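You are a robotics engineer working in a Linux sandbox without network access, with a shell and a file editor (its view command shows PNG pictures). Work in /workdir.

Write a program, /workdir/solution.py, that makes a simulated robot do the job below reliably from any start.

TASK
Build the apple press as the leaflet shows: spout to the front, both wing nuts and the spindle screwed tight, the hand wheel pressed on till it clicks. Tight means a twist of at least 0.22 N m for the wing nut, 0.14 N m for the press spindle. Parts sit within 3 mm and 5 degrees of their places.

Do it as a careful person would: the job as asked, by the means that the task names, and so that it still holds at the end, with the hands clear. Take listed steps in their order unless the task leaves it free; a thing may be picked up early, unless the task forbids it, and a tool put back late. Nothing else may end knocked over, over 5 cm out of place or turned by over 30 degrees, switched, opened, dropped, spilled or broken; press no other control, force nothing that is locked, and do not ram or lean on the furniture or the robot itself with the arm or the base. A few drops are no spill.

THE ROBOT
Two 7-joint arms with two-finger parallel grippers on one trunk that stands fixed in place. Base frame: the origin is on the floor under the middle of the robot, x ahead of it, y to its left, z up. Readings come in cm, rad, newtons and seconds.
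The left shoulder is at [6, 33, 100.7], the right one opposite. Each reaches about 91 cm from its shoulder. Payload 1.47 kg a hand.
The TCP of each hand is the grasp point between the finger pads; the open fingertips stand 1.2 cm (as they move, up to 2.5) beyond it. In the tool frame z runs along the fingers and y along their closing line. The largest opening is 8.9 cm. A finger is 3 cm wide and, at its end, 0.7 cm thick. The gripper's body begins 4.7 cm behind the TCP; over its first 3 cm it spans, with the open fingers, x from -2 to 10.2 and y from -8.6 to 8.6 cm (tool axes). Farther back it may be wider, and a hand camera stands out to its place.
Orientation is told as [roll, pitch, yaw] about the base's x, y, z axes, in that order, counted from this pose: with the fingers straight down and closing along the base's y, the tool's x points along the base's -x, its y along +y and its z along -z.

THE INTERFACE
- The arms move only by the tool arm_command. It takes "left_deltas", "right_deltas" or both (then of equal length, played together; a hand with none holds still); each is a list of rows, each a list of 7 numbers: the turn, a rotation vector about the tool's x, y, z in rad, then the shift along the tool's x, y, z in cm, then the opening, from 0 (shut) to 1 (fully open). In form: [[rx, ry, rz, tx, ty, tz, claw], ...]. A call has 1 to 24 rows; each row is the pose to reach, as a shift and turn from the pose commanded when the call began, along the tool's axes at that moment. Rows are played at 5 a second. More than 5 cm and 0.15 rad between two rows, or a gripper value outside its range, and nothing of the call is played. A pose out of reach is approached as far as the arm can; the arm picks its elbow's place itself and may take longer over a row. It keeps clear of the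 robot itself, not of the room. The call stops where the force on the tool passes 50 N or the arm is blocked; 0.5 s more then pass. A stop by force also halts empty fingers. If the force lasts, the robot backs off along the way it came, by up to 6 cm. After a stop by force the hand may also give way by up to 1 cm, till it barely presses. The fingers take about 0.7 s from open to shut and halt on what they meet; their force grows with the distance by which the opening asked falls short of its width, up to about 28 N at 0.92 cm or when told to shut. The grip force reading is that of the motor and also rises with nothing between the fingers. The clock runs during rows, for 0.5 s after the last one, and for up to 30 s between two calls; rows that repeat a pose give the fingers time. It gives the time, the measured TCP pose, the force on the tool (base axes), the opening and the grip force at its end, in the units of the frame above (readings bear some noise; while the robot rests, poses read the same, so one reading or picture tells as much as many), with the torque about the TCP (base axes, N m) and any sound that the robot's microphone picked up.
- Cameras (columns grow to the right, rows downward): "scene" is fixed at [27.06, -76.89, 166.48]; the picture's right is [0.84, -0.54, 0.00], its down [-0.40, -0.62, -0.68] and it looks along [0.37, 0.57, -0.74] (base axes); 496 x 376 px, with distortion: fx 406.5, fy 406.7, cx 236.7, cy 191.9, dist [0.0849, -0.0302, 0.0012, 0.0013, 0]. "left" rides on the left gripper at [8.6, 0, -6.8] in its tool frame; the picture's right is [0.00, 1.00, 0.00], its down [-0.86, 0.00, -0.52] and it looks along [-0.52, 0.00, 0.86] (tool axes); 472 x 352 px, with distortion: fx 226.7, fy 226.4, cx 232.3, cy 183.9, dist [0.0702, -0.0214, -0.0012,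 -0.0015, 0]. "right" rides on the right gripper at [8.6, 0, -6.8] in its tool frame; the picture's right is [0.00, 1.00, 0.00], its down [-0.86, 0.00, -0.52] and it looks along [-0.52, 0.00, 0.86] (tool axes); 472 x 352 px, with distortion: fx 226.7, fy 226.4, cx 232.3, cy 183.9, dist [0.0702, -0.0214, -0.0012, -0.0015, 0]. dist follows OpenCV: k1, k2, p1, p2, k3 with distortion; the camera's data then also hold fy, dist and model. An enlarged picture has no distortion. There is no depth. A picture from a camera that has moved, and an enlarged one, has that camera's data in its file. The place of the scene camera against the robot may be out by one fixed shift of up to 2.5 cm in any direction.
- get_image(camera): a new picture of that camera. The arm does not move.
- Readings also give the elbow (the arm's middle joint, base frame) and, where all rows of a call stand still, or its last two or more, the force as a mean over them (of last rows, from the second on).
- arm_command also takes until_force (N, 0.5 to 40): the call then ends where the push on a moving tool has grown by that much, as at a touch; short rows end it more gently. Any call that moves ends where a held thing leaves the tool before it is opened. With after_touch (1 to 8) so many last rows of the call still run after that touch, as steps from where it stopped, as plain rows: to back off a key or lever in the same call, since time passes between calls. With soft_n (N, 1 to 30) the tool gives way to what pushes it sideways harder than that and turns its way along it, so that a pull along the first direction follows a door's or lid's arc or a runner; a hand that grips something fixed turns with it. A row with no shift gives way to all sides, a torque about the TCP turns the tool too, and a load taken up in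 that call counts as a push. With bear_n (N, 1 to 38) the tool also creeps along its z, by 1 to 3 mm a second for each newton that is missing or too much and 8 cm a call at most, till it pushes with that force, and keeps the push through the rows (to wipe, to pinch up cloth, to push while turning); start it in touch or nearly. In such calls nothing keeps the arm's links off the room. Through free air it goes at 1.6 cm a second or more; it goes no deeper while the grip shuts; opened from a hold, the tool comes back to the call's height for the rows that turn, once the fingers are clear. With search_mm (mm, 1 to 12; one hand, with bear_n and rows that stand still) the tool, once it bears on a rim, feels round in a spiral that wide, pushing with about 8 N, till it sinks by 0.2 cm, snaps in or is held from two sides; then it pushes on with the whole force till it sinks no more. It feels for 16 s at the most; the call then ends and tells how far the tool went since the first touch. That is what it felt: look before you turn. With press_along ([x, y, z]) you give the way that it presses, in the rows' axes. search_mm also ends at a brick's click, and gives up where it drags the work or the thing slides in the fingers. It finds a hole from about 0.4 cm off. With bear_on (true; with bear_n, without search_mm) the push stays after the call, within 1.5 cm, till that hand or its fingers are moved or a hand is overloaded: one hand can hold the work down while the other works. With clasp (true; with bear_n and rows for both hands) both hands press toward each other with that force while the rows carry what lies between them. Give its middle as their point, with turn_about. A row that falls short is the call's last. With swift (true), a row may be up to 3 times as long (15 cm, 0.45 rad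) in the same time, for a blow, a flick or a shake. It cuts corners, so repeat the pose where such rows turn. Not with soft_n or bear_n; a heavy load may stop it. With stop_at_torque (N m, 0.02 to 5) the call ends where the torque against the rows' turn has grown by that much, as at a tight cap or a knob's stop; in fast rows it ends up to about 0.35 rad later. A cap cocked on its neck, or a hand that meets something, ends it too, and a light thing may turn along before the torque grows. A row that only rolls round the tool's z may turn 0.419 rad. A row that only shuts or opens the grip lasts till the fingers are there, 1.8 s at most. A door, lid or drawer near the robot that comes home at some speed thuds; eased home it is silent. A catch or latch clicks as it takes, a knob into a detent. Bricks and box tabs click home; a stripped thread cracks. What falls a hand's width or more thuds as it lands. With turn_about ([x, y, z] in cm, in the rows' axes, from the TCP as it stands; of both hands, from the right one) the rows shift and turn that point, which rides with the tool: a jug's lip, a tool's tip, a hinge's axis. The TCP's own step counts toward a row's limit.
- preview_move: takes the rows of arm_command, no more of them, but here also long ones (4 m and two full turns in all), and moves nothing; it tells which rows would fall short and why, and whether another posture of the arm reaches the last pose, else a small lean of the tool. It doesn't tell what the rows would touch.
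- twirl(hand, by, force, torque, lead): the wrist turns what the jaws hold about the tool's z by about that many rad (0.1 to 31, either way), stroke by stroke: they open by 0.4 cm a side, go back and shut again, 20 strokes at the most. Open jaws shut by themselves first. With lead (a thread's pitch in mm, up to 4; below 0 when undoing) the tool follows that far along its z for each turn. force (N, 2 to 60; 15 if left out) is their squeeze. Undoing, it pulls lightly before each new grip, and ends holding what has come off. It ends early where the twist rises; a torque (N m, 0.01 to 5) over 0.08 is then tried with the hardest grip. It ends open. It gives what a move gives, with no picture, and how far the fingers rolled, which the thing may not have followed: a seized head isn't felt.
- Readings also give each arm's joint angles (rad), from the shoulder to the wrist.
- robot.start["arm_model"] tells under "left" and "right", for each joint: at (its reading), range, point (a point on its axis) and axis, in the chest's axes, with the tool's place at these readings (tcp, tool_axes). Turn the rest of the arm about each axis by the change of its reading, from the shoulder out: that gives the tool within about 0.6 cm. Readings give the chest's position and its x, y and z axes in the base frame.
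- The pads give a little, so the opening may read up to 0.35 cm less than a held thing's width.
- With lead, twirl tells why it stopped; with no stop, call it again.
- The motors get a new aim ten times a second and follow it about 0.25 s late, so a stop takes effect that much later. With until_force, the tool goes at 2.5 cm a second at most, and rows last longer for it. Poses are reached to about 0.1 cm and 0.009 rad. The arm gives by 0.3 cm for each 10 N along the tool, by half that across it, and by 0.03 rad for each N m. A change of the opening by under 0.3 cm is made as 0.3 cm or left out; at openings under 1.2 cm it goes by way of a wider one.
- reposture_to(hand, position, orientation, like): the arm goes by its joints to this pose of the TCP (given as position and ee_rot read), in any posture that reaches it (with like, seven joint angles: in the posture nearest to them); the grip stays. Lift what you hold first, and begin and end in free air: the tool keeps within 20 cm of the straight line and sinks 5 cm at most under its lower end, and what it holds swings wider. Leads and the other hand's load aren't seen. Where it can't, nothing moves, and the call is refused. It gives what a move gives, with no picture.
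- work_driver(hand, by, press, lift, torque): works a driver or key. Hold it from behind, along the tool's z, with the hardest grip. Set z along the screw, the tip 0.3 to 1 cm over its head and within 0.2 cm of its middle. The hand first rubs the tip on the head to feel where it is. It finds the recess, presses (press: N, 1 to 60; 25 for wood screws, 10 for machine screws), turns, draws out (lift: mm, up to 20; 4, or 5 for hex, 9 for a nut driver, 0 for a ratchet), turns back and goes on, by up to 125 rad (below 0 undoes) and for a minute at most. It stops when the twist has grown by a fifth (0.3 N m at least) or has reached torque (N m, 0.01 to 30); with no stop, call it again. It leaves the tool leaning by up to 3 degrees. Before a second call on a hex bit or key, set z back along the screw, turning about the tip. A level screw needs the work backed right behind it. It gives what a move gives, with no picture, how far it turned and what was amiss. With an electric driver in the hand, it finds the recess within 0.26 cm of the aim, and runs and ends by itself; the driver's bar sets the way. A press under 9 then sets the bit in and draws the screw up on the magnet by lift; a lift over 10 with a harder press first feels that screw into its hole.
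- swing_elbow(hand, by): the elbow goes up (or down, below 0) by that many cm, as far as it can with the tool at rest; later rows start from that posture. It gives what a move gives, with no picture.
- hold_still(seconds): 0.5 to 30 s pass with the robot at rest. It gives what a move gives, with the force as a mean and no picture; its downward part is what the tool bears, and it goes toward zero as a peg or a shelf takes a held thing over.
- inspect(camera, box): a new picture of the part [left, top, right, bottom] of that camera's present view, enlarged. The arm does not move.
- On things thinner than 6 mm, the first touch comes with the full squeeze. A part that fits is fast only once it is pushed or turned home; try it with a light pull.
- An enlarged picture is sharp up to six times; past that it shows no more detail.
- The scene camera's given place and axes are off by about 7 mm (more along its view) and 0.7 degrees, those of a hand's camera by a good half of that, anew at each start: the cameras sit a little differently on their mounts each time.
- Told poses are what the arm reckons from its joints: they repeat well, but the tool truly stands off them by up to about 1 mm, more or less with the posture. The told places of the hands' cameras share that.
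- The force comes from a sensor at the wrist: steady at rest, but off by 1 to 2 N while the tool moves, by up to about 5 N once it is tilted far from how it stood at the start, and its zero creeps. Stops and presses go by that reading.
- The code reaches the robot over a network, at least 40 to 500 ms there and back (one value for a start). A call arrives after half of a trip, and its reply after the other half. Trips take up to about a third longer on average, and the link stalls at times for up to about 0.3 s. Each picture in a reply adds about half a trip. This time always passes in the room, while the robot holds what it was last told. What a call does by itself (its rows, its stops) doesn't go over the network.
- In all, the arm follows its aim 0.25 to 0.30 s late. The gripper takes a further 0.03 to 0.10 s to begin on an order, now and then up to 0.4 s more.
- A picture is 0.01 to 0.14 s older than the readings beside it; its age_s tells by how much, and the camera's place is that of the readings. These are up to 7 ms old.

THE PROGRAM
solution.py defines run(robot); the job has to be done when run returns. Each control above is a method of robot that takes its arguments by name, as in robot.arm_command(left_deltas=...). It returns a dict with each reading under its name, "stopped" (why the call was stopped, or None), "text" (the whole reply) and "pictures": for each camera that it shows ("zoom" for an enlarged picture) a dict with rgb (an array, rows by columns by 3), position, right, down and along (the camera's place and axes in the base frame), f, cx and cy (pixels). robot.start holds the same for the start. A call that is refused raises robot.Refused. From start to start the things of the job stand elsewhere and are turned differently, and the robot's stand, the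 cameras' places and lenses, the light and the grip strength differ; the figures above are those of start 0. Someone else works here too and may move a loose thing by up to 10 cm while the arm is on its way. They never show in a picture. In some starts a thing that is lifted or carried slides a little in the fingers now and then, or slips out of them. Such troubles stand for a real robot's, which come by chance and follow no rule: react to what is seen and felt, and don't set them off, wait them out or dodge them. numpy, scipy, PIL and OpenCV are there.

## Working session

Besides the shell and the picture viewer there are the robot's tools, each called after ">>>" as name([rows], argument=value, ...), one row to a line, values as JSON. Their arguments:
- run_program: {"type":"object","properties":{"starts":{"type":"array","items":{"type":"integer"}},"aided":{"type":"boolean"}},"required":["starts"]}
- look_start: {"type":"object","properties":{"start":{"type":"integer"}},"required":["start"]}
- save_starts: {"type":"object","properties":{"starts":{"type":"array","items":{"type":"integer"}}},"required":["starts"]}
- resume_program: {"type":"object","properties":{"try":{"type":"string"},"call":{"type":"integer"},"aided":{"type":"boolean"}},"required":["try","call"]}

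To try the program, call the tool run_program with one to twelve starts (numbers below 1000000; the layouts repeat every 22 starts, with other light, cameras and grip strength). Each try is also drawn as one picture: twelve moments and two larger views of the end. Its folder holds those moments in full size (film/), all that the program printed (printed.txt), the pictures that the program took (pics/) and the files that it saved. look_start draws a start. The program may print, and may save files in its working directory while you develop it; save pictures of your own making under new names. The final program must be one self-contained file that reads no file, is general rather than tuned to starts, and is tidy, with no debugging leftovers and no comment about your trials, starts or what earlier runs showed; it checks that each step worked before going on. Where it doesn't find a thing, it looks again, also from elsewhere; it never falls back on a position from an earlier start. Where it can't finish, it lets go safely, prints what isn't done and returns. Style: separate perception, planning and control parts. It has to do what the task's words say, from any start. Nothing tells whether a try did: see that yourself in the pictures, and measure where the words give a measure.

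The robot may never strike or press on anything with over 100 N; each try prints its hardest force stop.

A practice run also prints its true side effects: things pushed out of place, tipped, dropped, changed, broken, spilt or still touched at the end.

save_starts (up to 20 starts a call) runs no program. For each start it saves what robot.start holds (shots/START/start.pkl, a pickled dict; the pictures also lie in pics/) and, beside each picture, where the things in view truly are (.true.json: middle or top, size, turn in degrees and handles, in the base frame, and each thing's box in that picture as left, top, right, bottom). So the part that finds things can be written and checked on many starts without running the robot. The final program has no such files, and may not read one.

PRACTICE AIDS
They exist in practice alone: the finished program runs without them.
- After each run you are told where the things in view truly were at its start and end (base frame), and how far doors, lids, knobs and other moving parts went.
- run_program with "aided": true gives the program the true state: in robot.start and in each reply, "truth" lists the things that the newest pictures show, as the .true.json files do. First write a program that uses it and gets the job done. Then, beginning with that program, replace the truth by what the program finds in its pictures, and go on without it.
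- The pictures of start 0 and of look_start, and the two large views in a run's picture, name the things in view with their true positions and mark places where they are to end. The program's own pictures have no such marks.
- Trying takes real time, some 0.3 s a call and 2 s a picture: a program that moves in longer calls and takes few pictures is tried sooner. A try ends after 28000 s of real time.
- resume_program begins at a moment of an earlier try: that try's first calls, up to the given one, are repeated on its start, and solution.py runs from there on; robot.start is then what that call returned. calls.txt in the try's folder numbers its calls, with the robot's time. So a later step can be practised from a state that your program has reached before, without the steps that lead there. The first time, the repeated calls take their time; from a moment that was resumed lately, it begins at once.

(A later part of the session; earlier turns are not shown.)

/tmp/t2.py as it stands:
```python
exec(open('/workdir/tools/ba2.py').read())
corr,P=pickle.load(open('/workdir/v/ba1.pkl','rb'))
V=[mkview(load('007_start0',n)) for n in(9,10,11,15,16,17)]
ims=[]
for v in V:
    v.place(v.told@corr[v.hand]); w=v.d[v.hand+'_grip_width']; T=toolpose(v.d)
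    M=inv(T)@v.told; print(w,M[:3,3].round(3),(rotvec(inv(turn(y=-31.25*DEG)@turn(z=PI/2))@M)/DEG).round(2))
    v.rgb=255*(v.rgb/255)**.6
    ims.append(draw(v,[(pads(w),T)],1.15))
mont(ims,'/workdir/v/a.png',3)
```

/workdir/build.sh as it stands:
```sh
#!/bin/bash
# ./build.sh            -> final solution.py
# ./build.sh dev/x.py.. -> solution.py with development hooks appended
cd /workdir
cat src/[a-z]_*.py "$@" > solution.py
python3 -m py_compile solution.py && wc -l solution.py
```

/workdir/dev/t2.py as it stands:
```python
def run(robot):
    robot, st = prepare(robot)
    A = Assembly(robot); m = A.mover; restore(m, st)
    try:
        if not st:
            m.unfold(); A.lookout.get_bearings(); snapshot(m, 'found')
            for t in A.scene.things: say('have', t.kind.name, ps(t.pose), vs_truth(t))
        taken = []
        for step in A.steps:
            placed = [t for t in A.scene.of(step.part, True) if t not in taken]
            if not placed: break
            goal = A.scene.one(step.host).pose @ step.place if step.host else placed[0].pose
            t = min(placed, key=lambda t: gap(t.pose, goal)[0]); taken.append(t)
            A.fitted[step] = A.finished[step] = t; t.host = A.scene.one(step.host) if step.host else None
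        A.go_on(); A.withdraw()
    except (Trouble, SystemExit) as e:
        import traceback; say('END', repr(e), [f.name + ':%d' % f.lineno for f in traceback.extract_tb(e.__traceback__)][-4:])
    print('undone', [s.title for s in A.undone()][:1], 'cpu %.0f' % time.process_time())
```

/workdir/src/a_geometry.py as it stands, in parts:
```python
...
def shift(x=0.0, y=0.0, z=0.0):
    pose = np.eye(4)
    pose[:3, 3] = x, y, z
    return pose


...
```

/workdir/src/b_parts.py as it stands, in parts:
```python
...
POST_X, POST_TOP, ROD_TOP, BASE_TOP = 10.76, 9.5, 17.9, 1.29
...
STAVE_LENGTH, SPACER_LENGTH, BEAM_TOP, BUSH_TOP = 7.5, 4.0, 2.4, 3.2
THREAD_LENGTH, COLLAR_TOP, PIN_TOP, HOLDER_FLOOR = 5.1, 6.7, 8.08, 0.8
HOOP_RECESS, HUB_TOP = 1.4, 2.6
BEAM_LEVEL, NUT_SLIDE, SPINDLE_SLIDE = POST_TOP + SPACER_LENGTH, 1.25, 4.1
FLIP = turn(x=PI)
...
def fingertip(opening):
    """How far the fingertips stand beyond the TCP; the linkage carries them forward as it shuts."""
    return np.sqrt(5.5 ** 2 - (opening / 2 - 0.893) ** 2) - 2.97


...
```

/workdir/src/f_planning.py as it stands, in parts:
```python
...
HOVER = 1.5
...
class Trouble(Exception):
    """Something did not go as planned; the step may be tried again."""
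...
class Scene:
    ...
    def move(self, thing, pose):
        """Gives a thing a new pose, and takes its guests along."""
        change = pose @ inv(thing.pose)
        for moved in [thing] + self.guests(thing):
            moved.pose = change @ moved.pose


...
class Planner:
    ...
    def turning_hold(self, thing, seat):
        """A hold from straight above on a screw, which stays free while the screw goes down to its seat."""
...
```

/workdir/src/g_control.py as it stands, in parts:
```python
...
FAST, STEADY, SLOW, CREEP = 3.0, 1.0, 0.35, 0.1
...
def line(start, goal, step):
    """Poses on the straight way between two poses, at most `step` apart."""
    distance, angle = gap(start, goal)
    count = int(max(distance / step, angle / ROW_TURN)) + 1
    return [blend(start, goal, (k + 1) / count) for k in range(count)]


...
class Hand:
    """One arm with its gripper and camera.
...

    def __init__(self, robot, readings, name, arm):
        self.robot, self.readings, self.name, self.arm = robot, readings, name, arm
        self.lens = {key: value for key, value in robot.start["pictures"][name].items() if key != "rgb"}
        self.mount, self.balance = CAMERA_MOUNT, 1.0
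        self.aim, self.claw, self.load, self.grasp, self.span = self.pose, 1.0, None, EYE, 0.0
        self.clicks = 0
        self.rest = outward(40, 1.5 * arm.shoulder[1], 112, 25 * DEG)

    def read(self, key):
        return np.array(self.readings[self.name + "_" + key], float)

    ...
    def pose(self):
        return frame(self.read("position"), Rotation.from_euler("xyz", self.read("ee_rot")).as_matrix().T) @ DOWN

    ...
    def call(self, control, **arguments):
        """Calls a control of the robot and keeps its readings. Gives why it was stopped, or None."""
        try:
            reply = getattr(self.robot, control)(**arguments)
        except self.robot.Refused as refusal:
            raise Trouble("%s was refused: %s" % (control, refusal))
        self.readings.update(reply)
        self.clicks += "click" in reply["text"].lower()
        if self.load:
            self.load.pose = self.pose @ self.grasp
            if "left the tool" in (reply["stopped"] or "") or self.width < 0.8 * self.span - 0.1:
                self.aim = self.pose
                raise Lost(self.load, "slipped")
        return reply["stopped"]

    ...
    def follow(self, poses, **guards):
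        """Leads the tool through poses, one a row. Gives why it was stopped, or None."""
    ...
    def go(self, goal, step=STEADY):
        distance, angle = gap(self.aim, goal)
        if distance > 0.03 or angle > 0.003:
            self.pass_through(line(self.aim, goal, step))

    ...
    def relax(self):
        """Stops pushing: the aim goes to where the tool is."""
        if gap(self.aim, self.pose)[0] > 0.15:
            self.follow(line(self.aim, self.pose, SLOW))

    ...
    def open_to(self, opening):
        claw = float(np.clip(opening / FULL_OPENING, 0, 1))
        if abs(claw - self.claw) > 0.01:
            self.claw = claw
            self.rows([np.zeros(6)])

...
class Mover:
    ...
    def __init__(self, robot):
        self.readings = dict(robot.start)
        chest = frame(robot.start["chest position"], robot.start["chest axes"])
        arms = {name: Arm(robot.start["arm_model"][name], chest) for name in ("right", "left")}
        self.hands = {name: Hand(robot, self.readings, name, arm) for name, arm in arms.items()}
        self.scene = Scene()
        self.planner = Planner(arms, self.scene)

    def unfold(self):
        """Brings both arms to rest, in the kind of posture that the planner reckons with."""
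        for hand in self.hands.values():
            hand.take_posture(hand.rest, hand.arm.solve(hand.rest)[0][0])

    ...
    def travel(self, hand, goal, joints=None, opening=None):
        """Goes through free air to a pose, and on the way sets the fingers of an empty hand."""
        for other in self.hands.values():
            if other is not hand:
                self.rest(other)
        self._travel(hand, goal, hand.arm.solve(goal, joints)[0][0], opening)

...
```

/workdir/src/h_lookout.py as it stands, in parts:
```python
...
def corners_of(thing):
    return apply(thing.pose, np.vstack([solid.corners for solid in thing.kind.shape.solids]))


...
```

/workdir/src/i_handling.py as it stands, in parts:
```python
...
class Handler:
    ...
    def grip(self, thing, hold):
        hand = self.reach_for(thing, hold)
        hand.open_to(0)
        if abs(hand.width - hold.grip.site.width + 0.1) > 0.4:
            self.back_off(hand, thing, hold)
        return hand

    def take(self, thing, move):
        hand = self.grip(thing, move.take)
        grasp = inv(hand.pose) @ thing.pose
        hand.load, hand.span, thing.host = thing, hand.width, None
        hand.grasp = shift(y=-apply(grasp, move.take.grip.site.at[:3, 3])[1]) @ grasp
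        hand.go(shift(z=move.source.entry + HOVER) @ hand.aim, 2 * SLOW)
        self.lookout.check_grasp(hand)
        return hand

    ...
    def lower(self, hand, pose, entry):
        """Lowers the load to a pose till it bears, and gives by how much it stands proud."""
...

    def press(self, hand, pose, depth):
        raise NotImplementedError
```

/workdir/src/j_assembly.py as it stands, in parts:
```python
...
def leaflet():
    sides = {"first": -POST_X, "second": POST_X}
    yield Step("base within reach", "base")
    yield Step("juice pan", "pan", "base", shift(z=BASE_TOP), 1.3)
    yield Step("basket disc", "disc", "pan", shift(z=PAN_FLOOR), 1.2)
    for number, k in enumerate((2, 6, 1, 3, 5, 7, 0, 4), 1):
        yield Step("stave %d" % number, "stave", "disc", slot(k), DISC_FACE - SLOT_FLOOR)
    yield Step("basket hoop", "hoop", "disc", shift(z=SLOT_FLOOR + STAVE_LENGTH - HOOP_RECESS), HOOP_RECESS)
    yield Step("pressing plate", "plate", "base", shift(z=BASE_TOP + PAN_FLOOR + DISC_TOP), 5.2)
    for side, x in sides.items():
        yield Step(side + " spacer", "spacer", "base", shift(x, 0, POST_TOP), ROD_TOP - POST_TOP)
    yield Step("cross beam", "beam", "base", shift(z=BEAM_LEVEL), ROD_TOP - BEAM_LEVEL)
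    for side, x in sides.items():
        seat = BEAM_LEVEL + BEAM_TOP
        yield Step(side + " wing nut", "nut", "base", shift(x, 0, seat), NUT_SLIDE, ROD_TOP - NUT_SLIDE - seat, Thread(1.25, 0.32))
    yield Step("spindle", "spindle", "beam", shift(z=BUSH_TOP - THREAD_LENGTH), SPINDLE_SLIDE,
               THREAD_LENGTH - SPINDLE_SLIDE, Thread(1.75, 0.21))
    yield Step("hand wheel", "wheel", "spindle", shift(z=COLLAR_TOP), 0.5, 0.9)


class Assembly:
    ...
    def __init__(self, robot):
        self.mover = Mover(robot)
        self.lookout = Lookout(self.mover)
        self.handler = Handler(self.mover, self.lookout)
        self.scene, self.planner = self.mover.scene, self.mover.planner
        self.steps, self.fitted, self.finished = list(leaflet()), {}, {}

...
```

```bash
cd /workdir; python3 - <<'E'
def sub(f,a,b,n=1):
    s=open(f).read(); assert s.count(a)>=1,(f,a); s=s.replace(a,b) if n==0 else s.replace(a,b,n); open(f,'w').write(s)
sub('src/g_control.py','\n        self.clicks = 0','')
sub('src/g_control.py','''        self.clicks += "click" in reply["text"].lower()
''','')
sub('src/i_handling.py','''    def press(self, hand, pose, depth):
        raise NotImplementedError
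''','''    def press(self, thing, seat):
        """Pushes a part home with the shut fingers, harder and harder till it is heard to snap on."""
        hold = self.planner.turning_hold(thing, seat)
        hand, top = self.hands[hold.hand], corners_of(thing)[:, 2].max()
        tool = shift(z=top + fingertip(0) - hold.tool[2, 3]) @ hold.tool
        self.mover.travel(hand, shift(z=HOVER) @ tool, hold.joints, 0)
        hand.open_to(0)
        for force in (16.0, 24.0, 32.0, 38.0, None):
            if not self.mover.heard_snap():
                hand.follow(line(hand.aim, shift(z=-2.0) @ tool, CREEP), **({"until_force": force} if force else {}))
        hand.relax()
        hand.go(shift(z=3.0) @ tool, 2 * SLOW)
        if not self.mover.heard_snap():
            raise Trouble("the %s did not snap on" % thing.kind.name)
        thing.pose = shift(z=seat[2, 3] - thing.pose[2, 3]) @ thing.pose
''')
sub('src/i_handling.py','''        hand = self.grip(thing, move.take)
''','''        hand = self.grip(thing, move.take)
        self.mover.sounds.clear()
''')
sub('src/g_control.py','''    def __init__(self, robot, readings, name, arm):
        self.robot, self.readings, self.name, self.arm = robot, readings, name, arm''','''    def __init__(self, robot, readings, sounds, name, arm):
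        self.robot, self.readings, self.sounds, self.name, self.arm = robot, readings, sounds, name, arm''')
sub('src/g_control.py','''        self.readings.update(reply)
''','''        self.readings.update(reply)
        self.sounds.append(str(reply.get("heard", "")))
''')
sub('src/g_control.py','''        self.readings = dict(robot.start)
''','''        self.readings, self.sounds = dict(robot.start), []
''')
sub('src/g_control.py','Hand(robot, self.readings, name, arm)','Hand(robot, self.readings, self.sounds, name, arm)')
sub('src/g_control.py','''    def unfold(self):''','''    def heard_snap(self):
        return any("snap" in sound or "click" in sound for sound in self.sounds)

    def unfold(self):''')
sub('src/j_assembly.py','shift(z=COLLAR_TOP), 0.5, 0.9)','shift(z=COLLAR_TOP), PIN_TOP - COLLAR_TOP - SNAP_DEPTH, SNAP_DEPTH)')
sub('src/b_parts.py','BEAM_LEVEL, NUT_SLIDE, SPINDLE_SLIDE = POST_TOP + SPACER_LENGTH, 1.25, 4.1','BEAM_LEVEL, NUT_SLIDE, SPINDLE_SLIDE, SNAP_DEPTH = POST_TOP + SPACER_LENGTH, 1.25, 4.1, 0.12')
E
./res.sh 023_start4 spindle none
```

```text
2606 solution.pyresume 023_start4 call 621
```

>>> resume_program(try="023_start4", call=621, aided=true)

```text
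start 4: the program ran to its end; ended at 2231 s after 24 calls; force stops 0; side effects: none; picture: runs/024_start4/film.png
truly, at the start (base frame, cm): apple press base middle [72.5, -18.5, 82.9], turned 0.0 degrees; juice pan middle [82.3, 7.8, 75.2], turned -96.0 degrees; basket disc middle [79.3, -40.0, 75.6], turned -84.0 degrees; basket stave middle [57.0, 19.8, 78.3], turned -97.0 degrees; basket stave middle [56.5, 15.2, 78.3], turned -97.0 degrees; basket stave middle [55.9, 10.6, 78.3], turned -97.0 degrees; basket stave middle [55.4, 6.1, 78.3], turned -97.0 degrees; basket stave middle [63.4, 19.0, 78.3], turned -97.0 degrees; basket stave middle [62.8, 14.4, 78.3], turned -97.0 degrees; basket stave middle [62.3, 9.9, 78.3], turned -97.0 degrees; basket stave middle [61.7, 5.3, 78.3], turned -97.0 degrees; basket hoop middle [79.2, -60.4, 74.8], turned -108.0 degrees; pressing plate middle [73.3, 29.3, 77.1], turned 94.0 degrees; cross beam middle [52.8, -21.8, 75.6], turned -91.0 degrees; brass spacer middle [61.7, -39.5, 76.0], turned 14.0 degrees; brass spacer middle [65.0, -69.5, 76.0], turned -24.0 degrees
truly, at the end (base frame, cm): apple press base middle [65.0, -18.6, 82.9], turned -53.0 degrees; juice pan middle [63.9, -19.5, 76.5], turned -52.0 degrees; basket disc middle [65.2, -18.6, 77.3], turned -52.0 degrees; basket stave middle [68.3, -22.4, 80.0], turned -142.0 degrees; basket stave middle [70.1, -19.1, 80.0], turned -97.0 degrees; basket stave middle [60.3, -18.0, 80.0], turned 83.0 degrees; basket stave middle [69.1, -15.5, 80.0], turned 128.0 degrees; basket stave middle [65.8, -13.7, 80.0], turned 173.0 degrees; basket stave middle [62.2, -14.7, 80.0], turned -141.0 degrees; basket stave middle [64.7, -23.4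, 80.0], turned 173.0 degrees; basket stave middle [61.4, -21.6, 80.0], turned 128.0 degrees; basket hoop middle [65.3, -18.6, 83.2], turned 173.0 degrees; pressing plate middle [65.3, -18.7, 82.0], turned 56.0 degrees; cross beam middle [65.1, -18.7, 89.1], turned -53.0 degrees; brass spacer middle [71.6, -27.2, 85.5], turned 20.0 degrees; brass spacer middle [58.6, -10.0, 85.5], turned 30.0 degrees
undone [] cpu 8
```

```bash
cd /workdir; W=200 ./lg 024_start4 630; ./fl 024_start4 636 660; ./build.sh dev/hooks.py dev/t2.py
```

```text
[633] grasp wheel sup 0.71 n354 tool-frame [-0.001 -0.001 -0.003] [0.02 -0.14 0.01] w 2.61 
[634] refit spindle sup 0.71 n102 [-0.031 0. 0.001] [0. 0. 0.] 
[636] {'until_force': 5.0} -> stopped in row 22 (right hand): TOUCH
[636] lower wheel proud -0.01 [0.013 0.018 -0.014] [-0.12 0.18 -0.24] [0.5 -1.5 0.3] [0.26 0.08 0.02] 
[639] refit wheel sup 0.72 n495 [0.02 0.044 0.] [0. 0. 0.02] 
[639] fit_part misfit [0.02 0.044 0.] [0. 0. 0.02]
[642] {'until_force': 16.0} -> heard: snap | stopped in row 13 (right hand): TOUCH
[644] SNAPSHOT hand_wheel
[636] t2202.5 r n24 [0. 0. -0. -0.003 -0.001 2.2 0. ] -> [65.08 -18.66 96.08] [0.002 -0.002 -3.002] w2.61 F[0.5 -1.5 0.3] T[0.26 0.08 0.02] g28.3
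[637] t2204.2 r n3 [0. 0. 0. 0. 0. 0. 0.563] -> [65.0 -18.65 96.09] [0.002 -0.002 -3.002] w4.99 F[0.7 -1.7 -0.2] T[0.27 0.1 0.02] g0.0
[638] t2207.2 r n10 [0. 0. 0. 0.007 0.002 -5. 0.563] -> [65.0 -18.68 101.06] [0.002 -0.002 -3.002] w4.99 F[1.0 -1.5 -0.4] T[0.25 0.14 0.02] g0.0
[640] t2211.8 r n12 [0.001 -0.001 -0.756 0.023 -0.041 2.048 0. ] -> [65.04 -18.67 99.03] [-0.003 0.002 -2.246] w0.0 F[0.7 -1.7 0.4] T[0.27 0.11 0.02] g22.1
[641] t2217.5 r n24 [0. -0. -0. 0. 0. 2.2 0. ] -> [65.08 -18.7 97.51] [0.002 0.007 -2.246] w0.0 F[-0.7 -2.2 8.8] T[0.19 0.22 0.03] g22.1
[642] t2221.2 r n15 [0. -0. -0. 0. 0. 1.3 0. ] -> [65.07 -18.71 97.41] [0.005 0.002 -2.239] w0.0 F[0.8 -1.7 0.2] T[0.27 0.12 0.02] g23.4
[643] t2222.9 r n4 [-0.005 0.002 -0.003 -0.057 0.038 -0.571 0. ] -> [65.06 -18.72 98.02] [0.005 0.002 -2.239] w0.0 F[0.7 -1.5 -0.3] T[0.24 0.1 0.02] g22.5
[644] t2225.2 r n7 [0.005 -0.002 0.003 0.063 -0.022 -3.129 0. ] -> [65.0 -18.64 101.09] [0.005 0.002 -2.239] w0.0 F[0.7 -1.9 0.2] T[0.31 0.09 0.03] g22.1
[645] t2231.1 r n24 [-0.196 0.406 0.885 -39.749 -0.446 -10.99 0. ] -> [39.99 -49.49 112.11] [0.001 0.433 -3.142] w0.0 F[1.2 -1.2 -0.7] T[0.19 0.12 0.1] g23.2
2604 solution.py
```

>>> run_program(starts=[0,1,2,3], aided=true)

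```text
start 0: the program ran to its end; ended at 1701 s after 611 calls; force stops 1, the hardest at 50 N; side effects: none; picture: runs/025_start0/film.png
truly, at the start (base frame, cm): apple press base middle [72.4, -10.9, 82.9], turned 94.0 degrees; juice pan middle [80.3, 15.4, 75.2], turned -83.0 degrees; basket disc middle [79.8, -34.1, 75.6], turned -89.0 degrees; basket stave middle [52.5, 25.3, 78.3], turned -88.0 degrees; basket stave middle [52.6, 20.7, 78.3], turned -88.0 degrees; basket stave middle [52.8, 16.1, 78.3], turned -88.0 degrees; basket stave middle [52.9, 11.5, 78.3], turned -88.0 degrees; basket stave middle [58.9, 25.5, 78.3], turned -88.0 degrees; basket stave middle [59.0, 20.9, 78.3], turned -88.0 degrees; basket stave middle [59.2, 16.3, 78.3], turned -88.0 degrees; basket stave middle [59.3, 11.7, 78.3], turned -88.0 degrees; basket hoop middle [85.1, -52.9, 74.8], turned 51.0 degrees; pressing plate middle [70.4, 37.3, 77.1], turned 35.0 degrees; cross beam middle [57.4, -6.3, 75.6], turned 87.0 degrees; brass spacer middle [67.6, -33.7, 76.0], turned -13.0 degrees; brass spacer middle [86.0, -14.4, 76.0], turned 73.0 degrees
truly, at the end (base frame, cm): apple press base middle [65.5, -12.7, 82.9], turned 103.0 degrees; juice pan middle [67.3, -12.2, 76.5], turned 103.0 degrees; basket disc middle [65.7, -12.6, 77.3], turned -77.0 degrees; basket stave middle [61.6, -9.9, 80.0], turned -122.0 degrees; basket stave middle [68.4, -8.4, 80.0], turned 148.0 degrees; basket stave middle [63.1, -16.7, 80.0], turned 148.0 degrees; basket stave middle [69.9, -15.2, 80.0], turned -122.0 degrees; basket stave middle [70.5, -11.5, 80.0], turned -78.0 degrees; basket stave middle [60.9, -13.7, 80.0], turned -78.0 degrees; basket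 stave middle [64.7, -7.8, 80.0], turned -168.0 degrees; basket stave middle [66.8, -17.4, 80.0], turned -167.0 degrees; basket hoop middle [65.8, -12.6, 83.2], turned 102.0 degrees; pressing plate middle [65.6, -12.7, 82.0], turned 2.0 degrees; cross beam middle [65.4, -12.7, 89.1], turned 103.0 degrees; brass spacer middle [67.9, -23.2, 85.5], turned 0.0 degrees; wing nut middle [55.5, -36.7, 74.9], turned 101.0 degrees
juice pan: the pan could not be gripped
first wing nut: the nut could not be gripped
first wing nut: the nut could not be gripped
first wing nut: the nut could not be gripped
first wing nut: the nut could not be gripped
first wing nut: the nut could not be gripped
undone ['first wing nut'] cpu 349

start 1: the program ran to its end; ended at 2030 s after 730 calls; force stops 0; side effects: none; picture: runs/025_start1/film.png
truly, at the start (base frame, cm): apple press base middle [70.2, -14.6, 82.9], turned -85.0 degrees; juice pan middle [79.8, 10.2, 75.2], turned -93.0 degrees; basket disc middle [80.9, -37.3, 75.6], turned -90.0 degrees; basket stave middle [53.1, 19.1, 78.3], turned -86.0 degrees; basket stave middle [53.4, 14.5, 78.3], turned -86.0 degrees; basket stave middle [53.7, 10.0, 78.3], turned -86.0 degrees; basket stave middle [54.0, 5.4, 78.3], turned -86.0 degrees; basket stave middle [59.5, 19.5, 78.3], turned -86.0 degrees; basket stave middle [59.8, 15.0, 78.3], turned -86.0 degrees; basket stave middle [60.1, 10.4, 78.3], turned -86.0 degrees; basket stave middle [60.4, 5.8, 78.3], turned -86.0 degrees; basket hoop middle [85.3, -56.8, 74.8], turned -99.0 degrees; pressing plate middle [69.7, 30.7, 77.1], turned -158.0 degrees; cross beam middle [55.7, -15.0, 75.6], turned -92.0 degrees; brass spacer middle [65.3, -35.0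, 76.0], turned -145.0 degrees; brass spacer middle [86.8, -23.5, 76.0], turned 39.0 degrees
truly, at the end (base frame, cm): apple press base middle [67.0, -16.7, 82.9], turned -87.0 degrees; juice pan middle [65.8, -16.9, 76.5], turned -85.0 degrees; basket disc middle [67.3, -16.8, 77.3], turned -88.0 degrees; basket stave middle [55.9, 12.3, 76.2], turned -170.0 degrees; basket stave middle [70.7, -13.2, 80.0], turned 137.0 degrees; basket stave middle [63.7, -13.5, 80.0], turned -133.0 degrees; basket stave middle [64.0, -20.4, 80.0], turned 137.0 degrees; basket stave middle [58.0, 22.4, 78.3], turned -86.0 degrees; basket stave middle [70.9, -20.1, 80.0], turned 47.0 degrees; basket stave middle [67.5, -21.7, 80.0], turned -178.0 degrees; basket stave middle [67.1, -11.9, 80.1], turned -178.0 degrees; basket hoop middle [85.3, -56.8, 74.8], turned -99.0 degrees; pressing plate middle [69.7, 30.7, 77.1], turned -158.0 degrees; cross beam middle [53.9, -64.2, 75.6], turned 90.0 degrees; brass spacer middle [65.3, -35.0, 76.0], turned -145.0 degrees; brass spacer middle [86.8, -23.5, 76.0], turned 39.0 degrees
juice pan: the pan is not where it was
basket disc: the disc slipped
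stave 6: the rack is not where it was
stave 6: the stave slipped
stave 6: the stave stands otherwise than was planned for
stave 6: the stave did not go in
stave 6: the rack is not where it was
undone ['stave 7'] cpu 239

start 2: the program ran to its end; ended at 1158 s after 443 calls; force stops 0; side effects: none; picture: runs/025_start2/film.png
truly, at the start (base frame, cm): apple press base middle [71.1, -10.1, 82.9], turned -81.0 degrees; juice pan middle [75.6, 19.5, 75.2], turned -103.0 degrees; basket disc middle [80.2, -32.6, 75.6], turned -88.0 degrees; basket stave middle [53.3, 28.4, 78.3], turned -86.0 degrees; basket stave middle [53.6, 23.8, 78.3], turned -86.0 degrees; basket stave middle [53.9, 19.2, 78.3], turned -86.0 degrees; basket stave middle [54.2, 14.7, 78.3], turned -86.0 degrees; basket stave middle [59.6, 28.9, 78.3], turned -86.0 degrees; basket stave middle [60.0, 24.3, 78.3], turned -86.0 degrees; basket stave middle [60.3, 19.7, 78.3], turned -86.0 degrees; basket stave middle [60.6, 15.1, 78.3], turned -86.0 degrees; basket hoop middle [83.7, -53.4, 74.8], turned 161.0 degrees; pressing plate middle [75.5, 38.5, 77.1], turned 138.0 degrees; cross beam middle [54.4, -8.0, 75.6], turned -96.0 degrees; brass spacer middle [52.5, -33.6, 76.0], turned 62.0 degrees; brass spacer middle [69.2, -33.9, 76.0], turned 6.0 degrees
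truly, at the end (base frame, cm): apple press base middle [64.6, -10.2, 82.9], turned -80.0 degrees; juice pan middle [63.0, -10.9, 76.5], turned -79.0 degrees; basket disc middle [64.6, -10.6, 77.3], turned -83.0 degrees; basket stave middle [53.3, 29.3, 78.3], turned -86.0 degrees; basket stave middle [53.5, 24.6, 78.3], turned -87.0 degrees; basket stave middle [68.5, -13.6, 80.0], turned -128.0 degrees; basket stave middle [67.6, -6.7, 80.0], turned 142.0 degrees; basket stave middle [64.0, -5.7, 80.1], turned 7.0 degrees; basket stave middle [61.7, -14.5, 80.1], turned -38.0 degrees; basket stave middle [65.3, -15.4, 80.0], turned -173.0 degrees; basket stave middle [60.8, -7.6, 80.0], turned -128.0 degrees; basket hoop middle [83.7, -53.4, 74.8], turned 161.0 degrees; pressing plate middle [75.5, 38.5, 77.1], turned 138.0 degrees; cross beam middle [64.0, 44.1, 75.6], turned 30.0 degrees; brass spacer middle [52.5, -33.6, 76.0], turned 62.0 degrees; brass spacer middle [69.2, -33.9, 76.0], turned 6.0 degrees
juice pan: the pan could not be gripped
juice pan: the pan is not where it was
juice pan: the pan could not be gripped
juice pan: the pan could not be gripped
juice pan: the pan could not be gripped
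juice pan: the pan could not be gripped
undone ['stave 7'] cpu 198

start 3: the program ran to its end; ended at 2363 s after 717 calls; force stops 0; side effects: none; picture: runs/025_start3/film.png
truly, at the start (base frame, cm): apple press base middle [72.8, -8.8, 82.9], turned -89.0 degrees; juice pan middle [76.2, 18.9, 75.2], turned -95.0 degrees; basket disc middle [77.3, -31.0, 75.6], turned -85.0 degrees; basket stave middle [53.9, 23.7, 78.3], turned -86.0 degrees; basket stave middle [54.2, 19.1, 78.3], turned -86.0 degrees; basket stave middle [54.5, 14.5, 78.3], turned -86.0 degrees; basket stave middle [54.8, 10.0, 78.3], turned -86.0 degrees; basket stave middle [60.3, 24.1, 78.3], turned -86.0 degrees; basket stave middle [60.6, 19.6, 78.3], turned -86.0 degrees; basket stave middle [60.9, 15.0, 78.3], turned -86.0 degrees; basket stave middle [61.2, 10.4, 78.3], turned -86.0 degrees; basket hoop middle [86.4, -58.8, 74.8], turned 149.0 degrees; pressing plate middle [63.8, 35.2, 77.1], turned 3.0 degrees; cross beam middle [53.4, -9.0, 75.6], turned -93.0 degrees; brass spacer middle [52.3, -32.4, 76.0], turned 38.0 degrees; brass spacer middle [71.1, -46.6, 76.0], turned -160.0 degrees
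truly, at the end (base frame, cm): apple press base middle [64.1, -8.5, 82.9], turned -82.0 degrees; juice pan middle [62.6, -8.8, 76.5], turned -81.0 degrees; basket disc middle [64.1, -8.5, 77.3], turned -81.0 degrees; basket stave middle [68.1, -11.4, 80.0], turned -126.0 degrees; basket stave middle [60.2, -5.5, 80.0], turned 54.0 degrees; basket stave middle [64.9, -13.3, 80.0], turned -171.0 degrees; basket stave middle [63.4, -3.6, 80.0], turned -171.0 degrees; basket stave middle [59.2, -9.2, 80.0], turned -81.0 degrees; basket stave middle [61.2, -12.4, 80.0], turned -36.0 degrees; basket stave middle [67.0, -4.5, 80.0], turned -37.0 degrees; basket stave middle [69.0, -7.7, 80.0], turned -82.0 degrees; basket hoop middle [64.1, -8.5, 83.2], turned 99.0 degrees; pressing plate middle [64.1, -8.5, 82.0], turned -34.0 degrees; cross beam middle [64.1, -8.5, 89.1], turned -82.0 degrees; brass spacer middle [65.7, -19.2, 85.5], turned 17.0 degrees; brass spacer middle [62.6, 2.2, 85.5], turned -106.0 degrees
juice pan: the pan could not be gripped
juice pan: the pan could not be gripped
juice pan: the pan could not be gripped
juice pan: the pan could not be gripped
hand wheel: the wheel slipped
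hand wheel: the wheel did not snap on
undone ['hand wheel'] cpu 277
```

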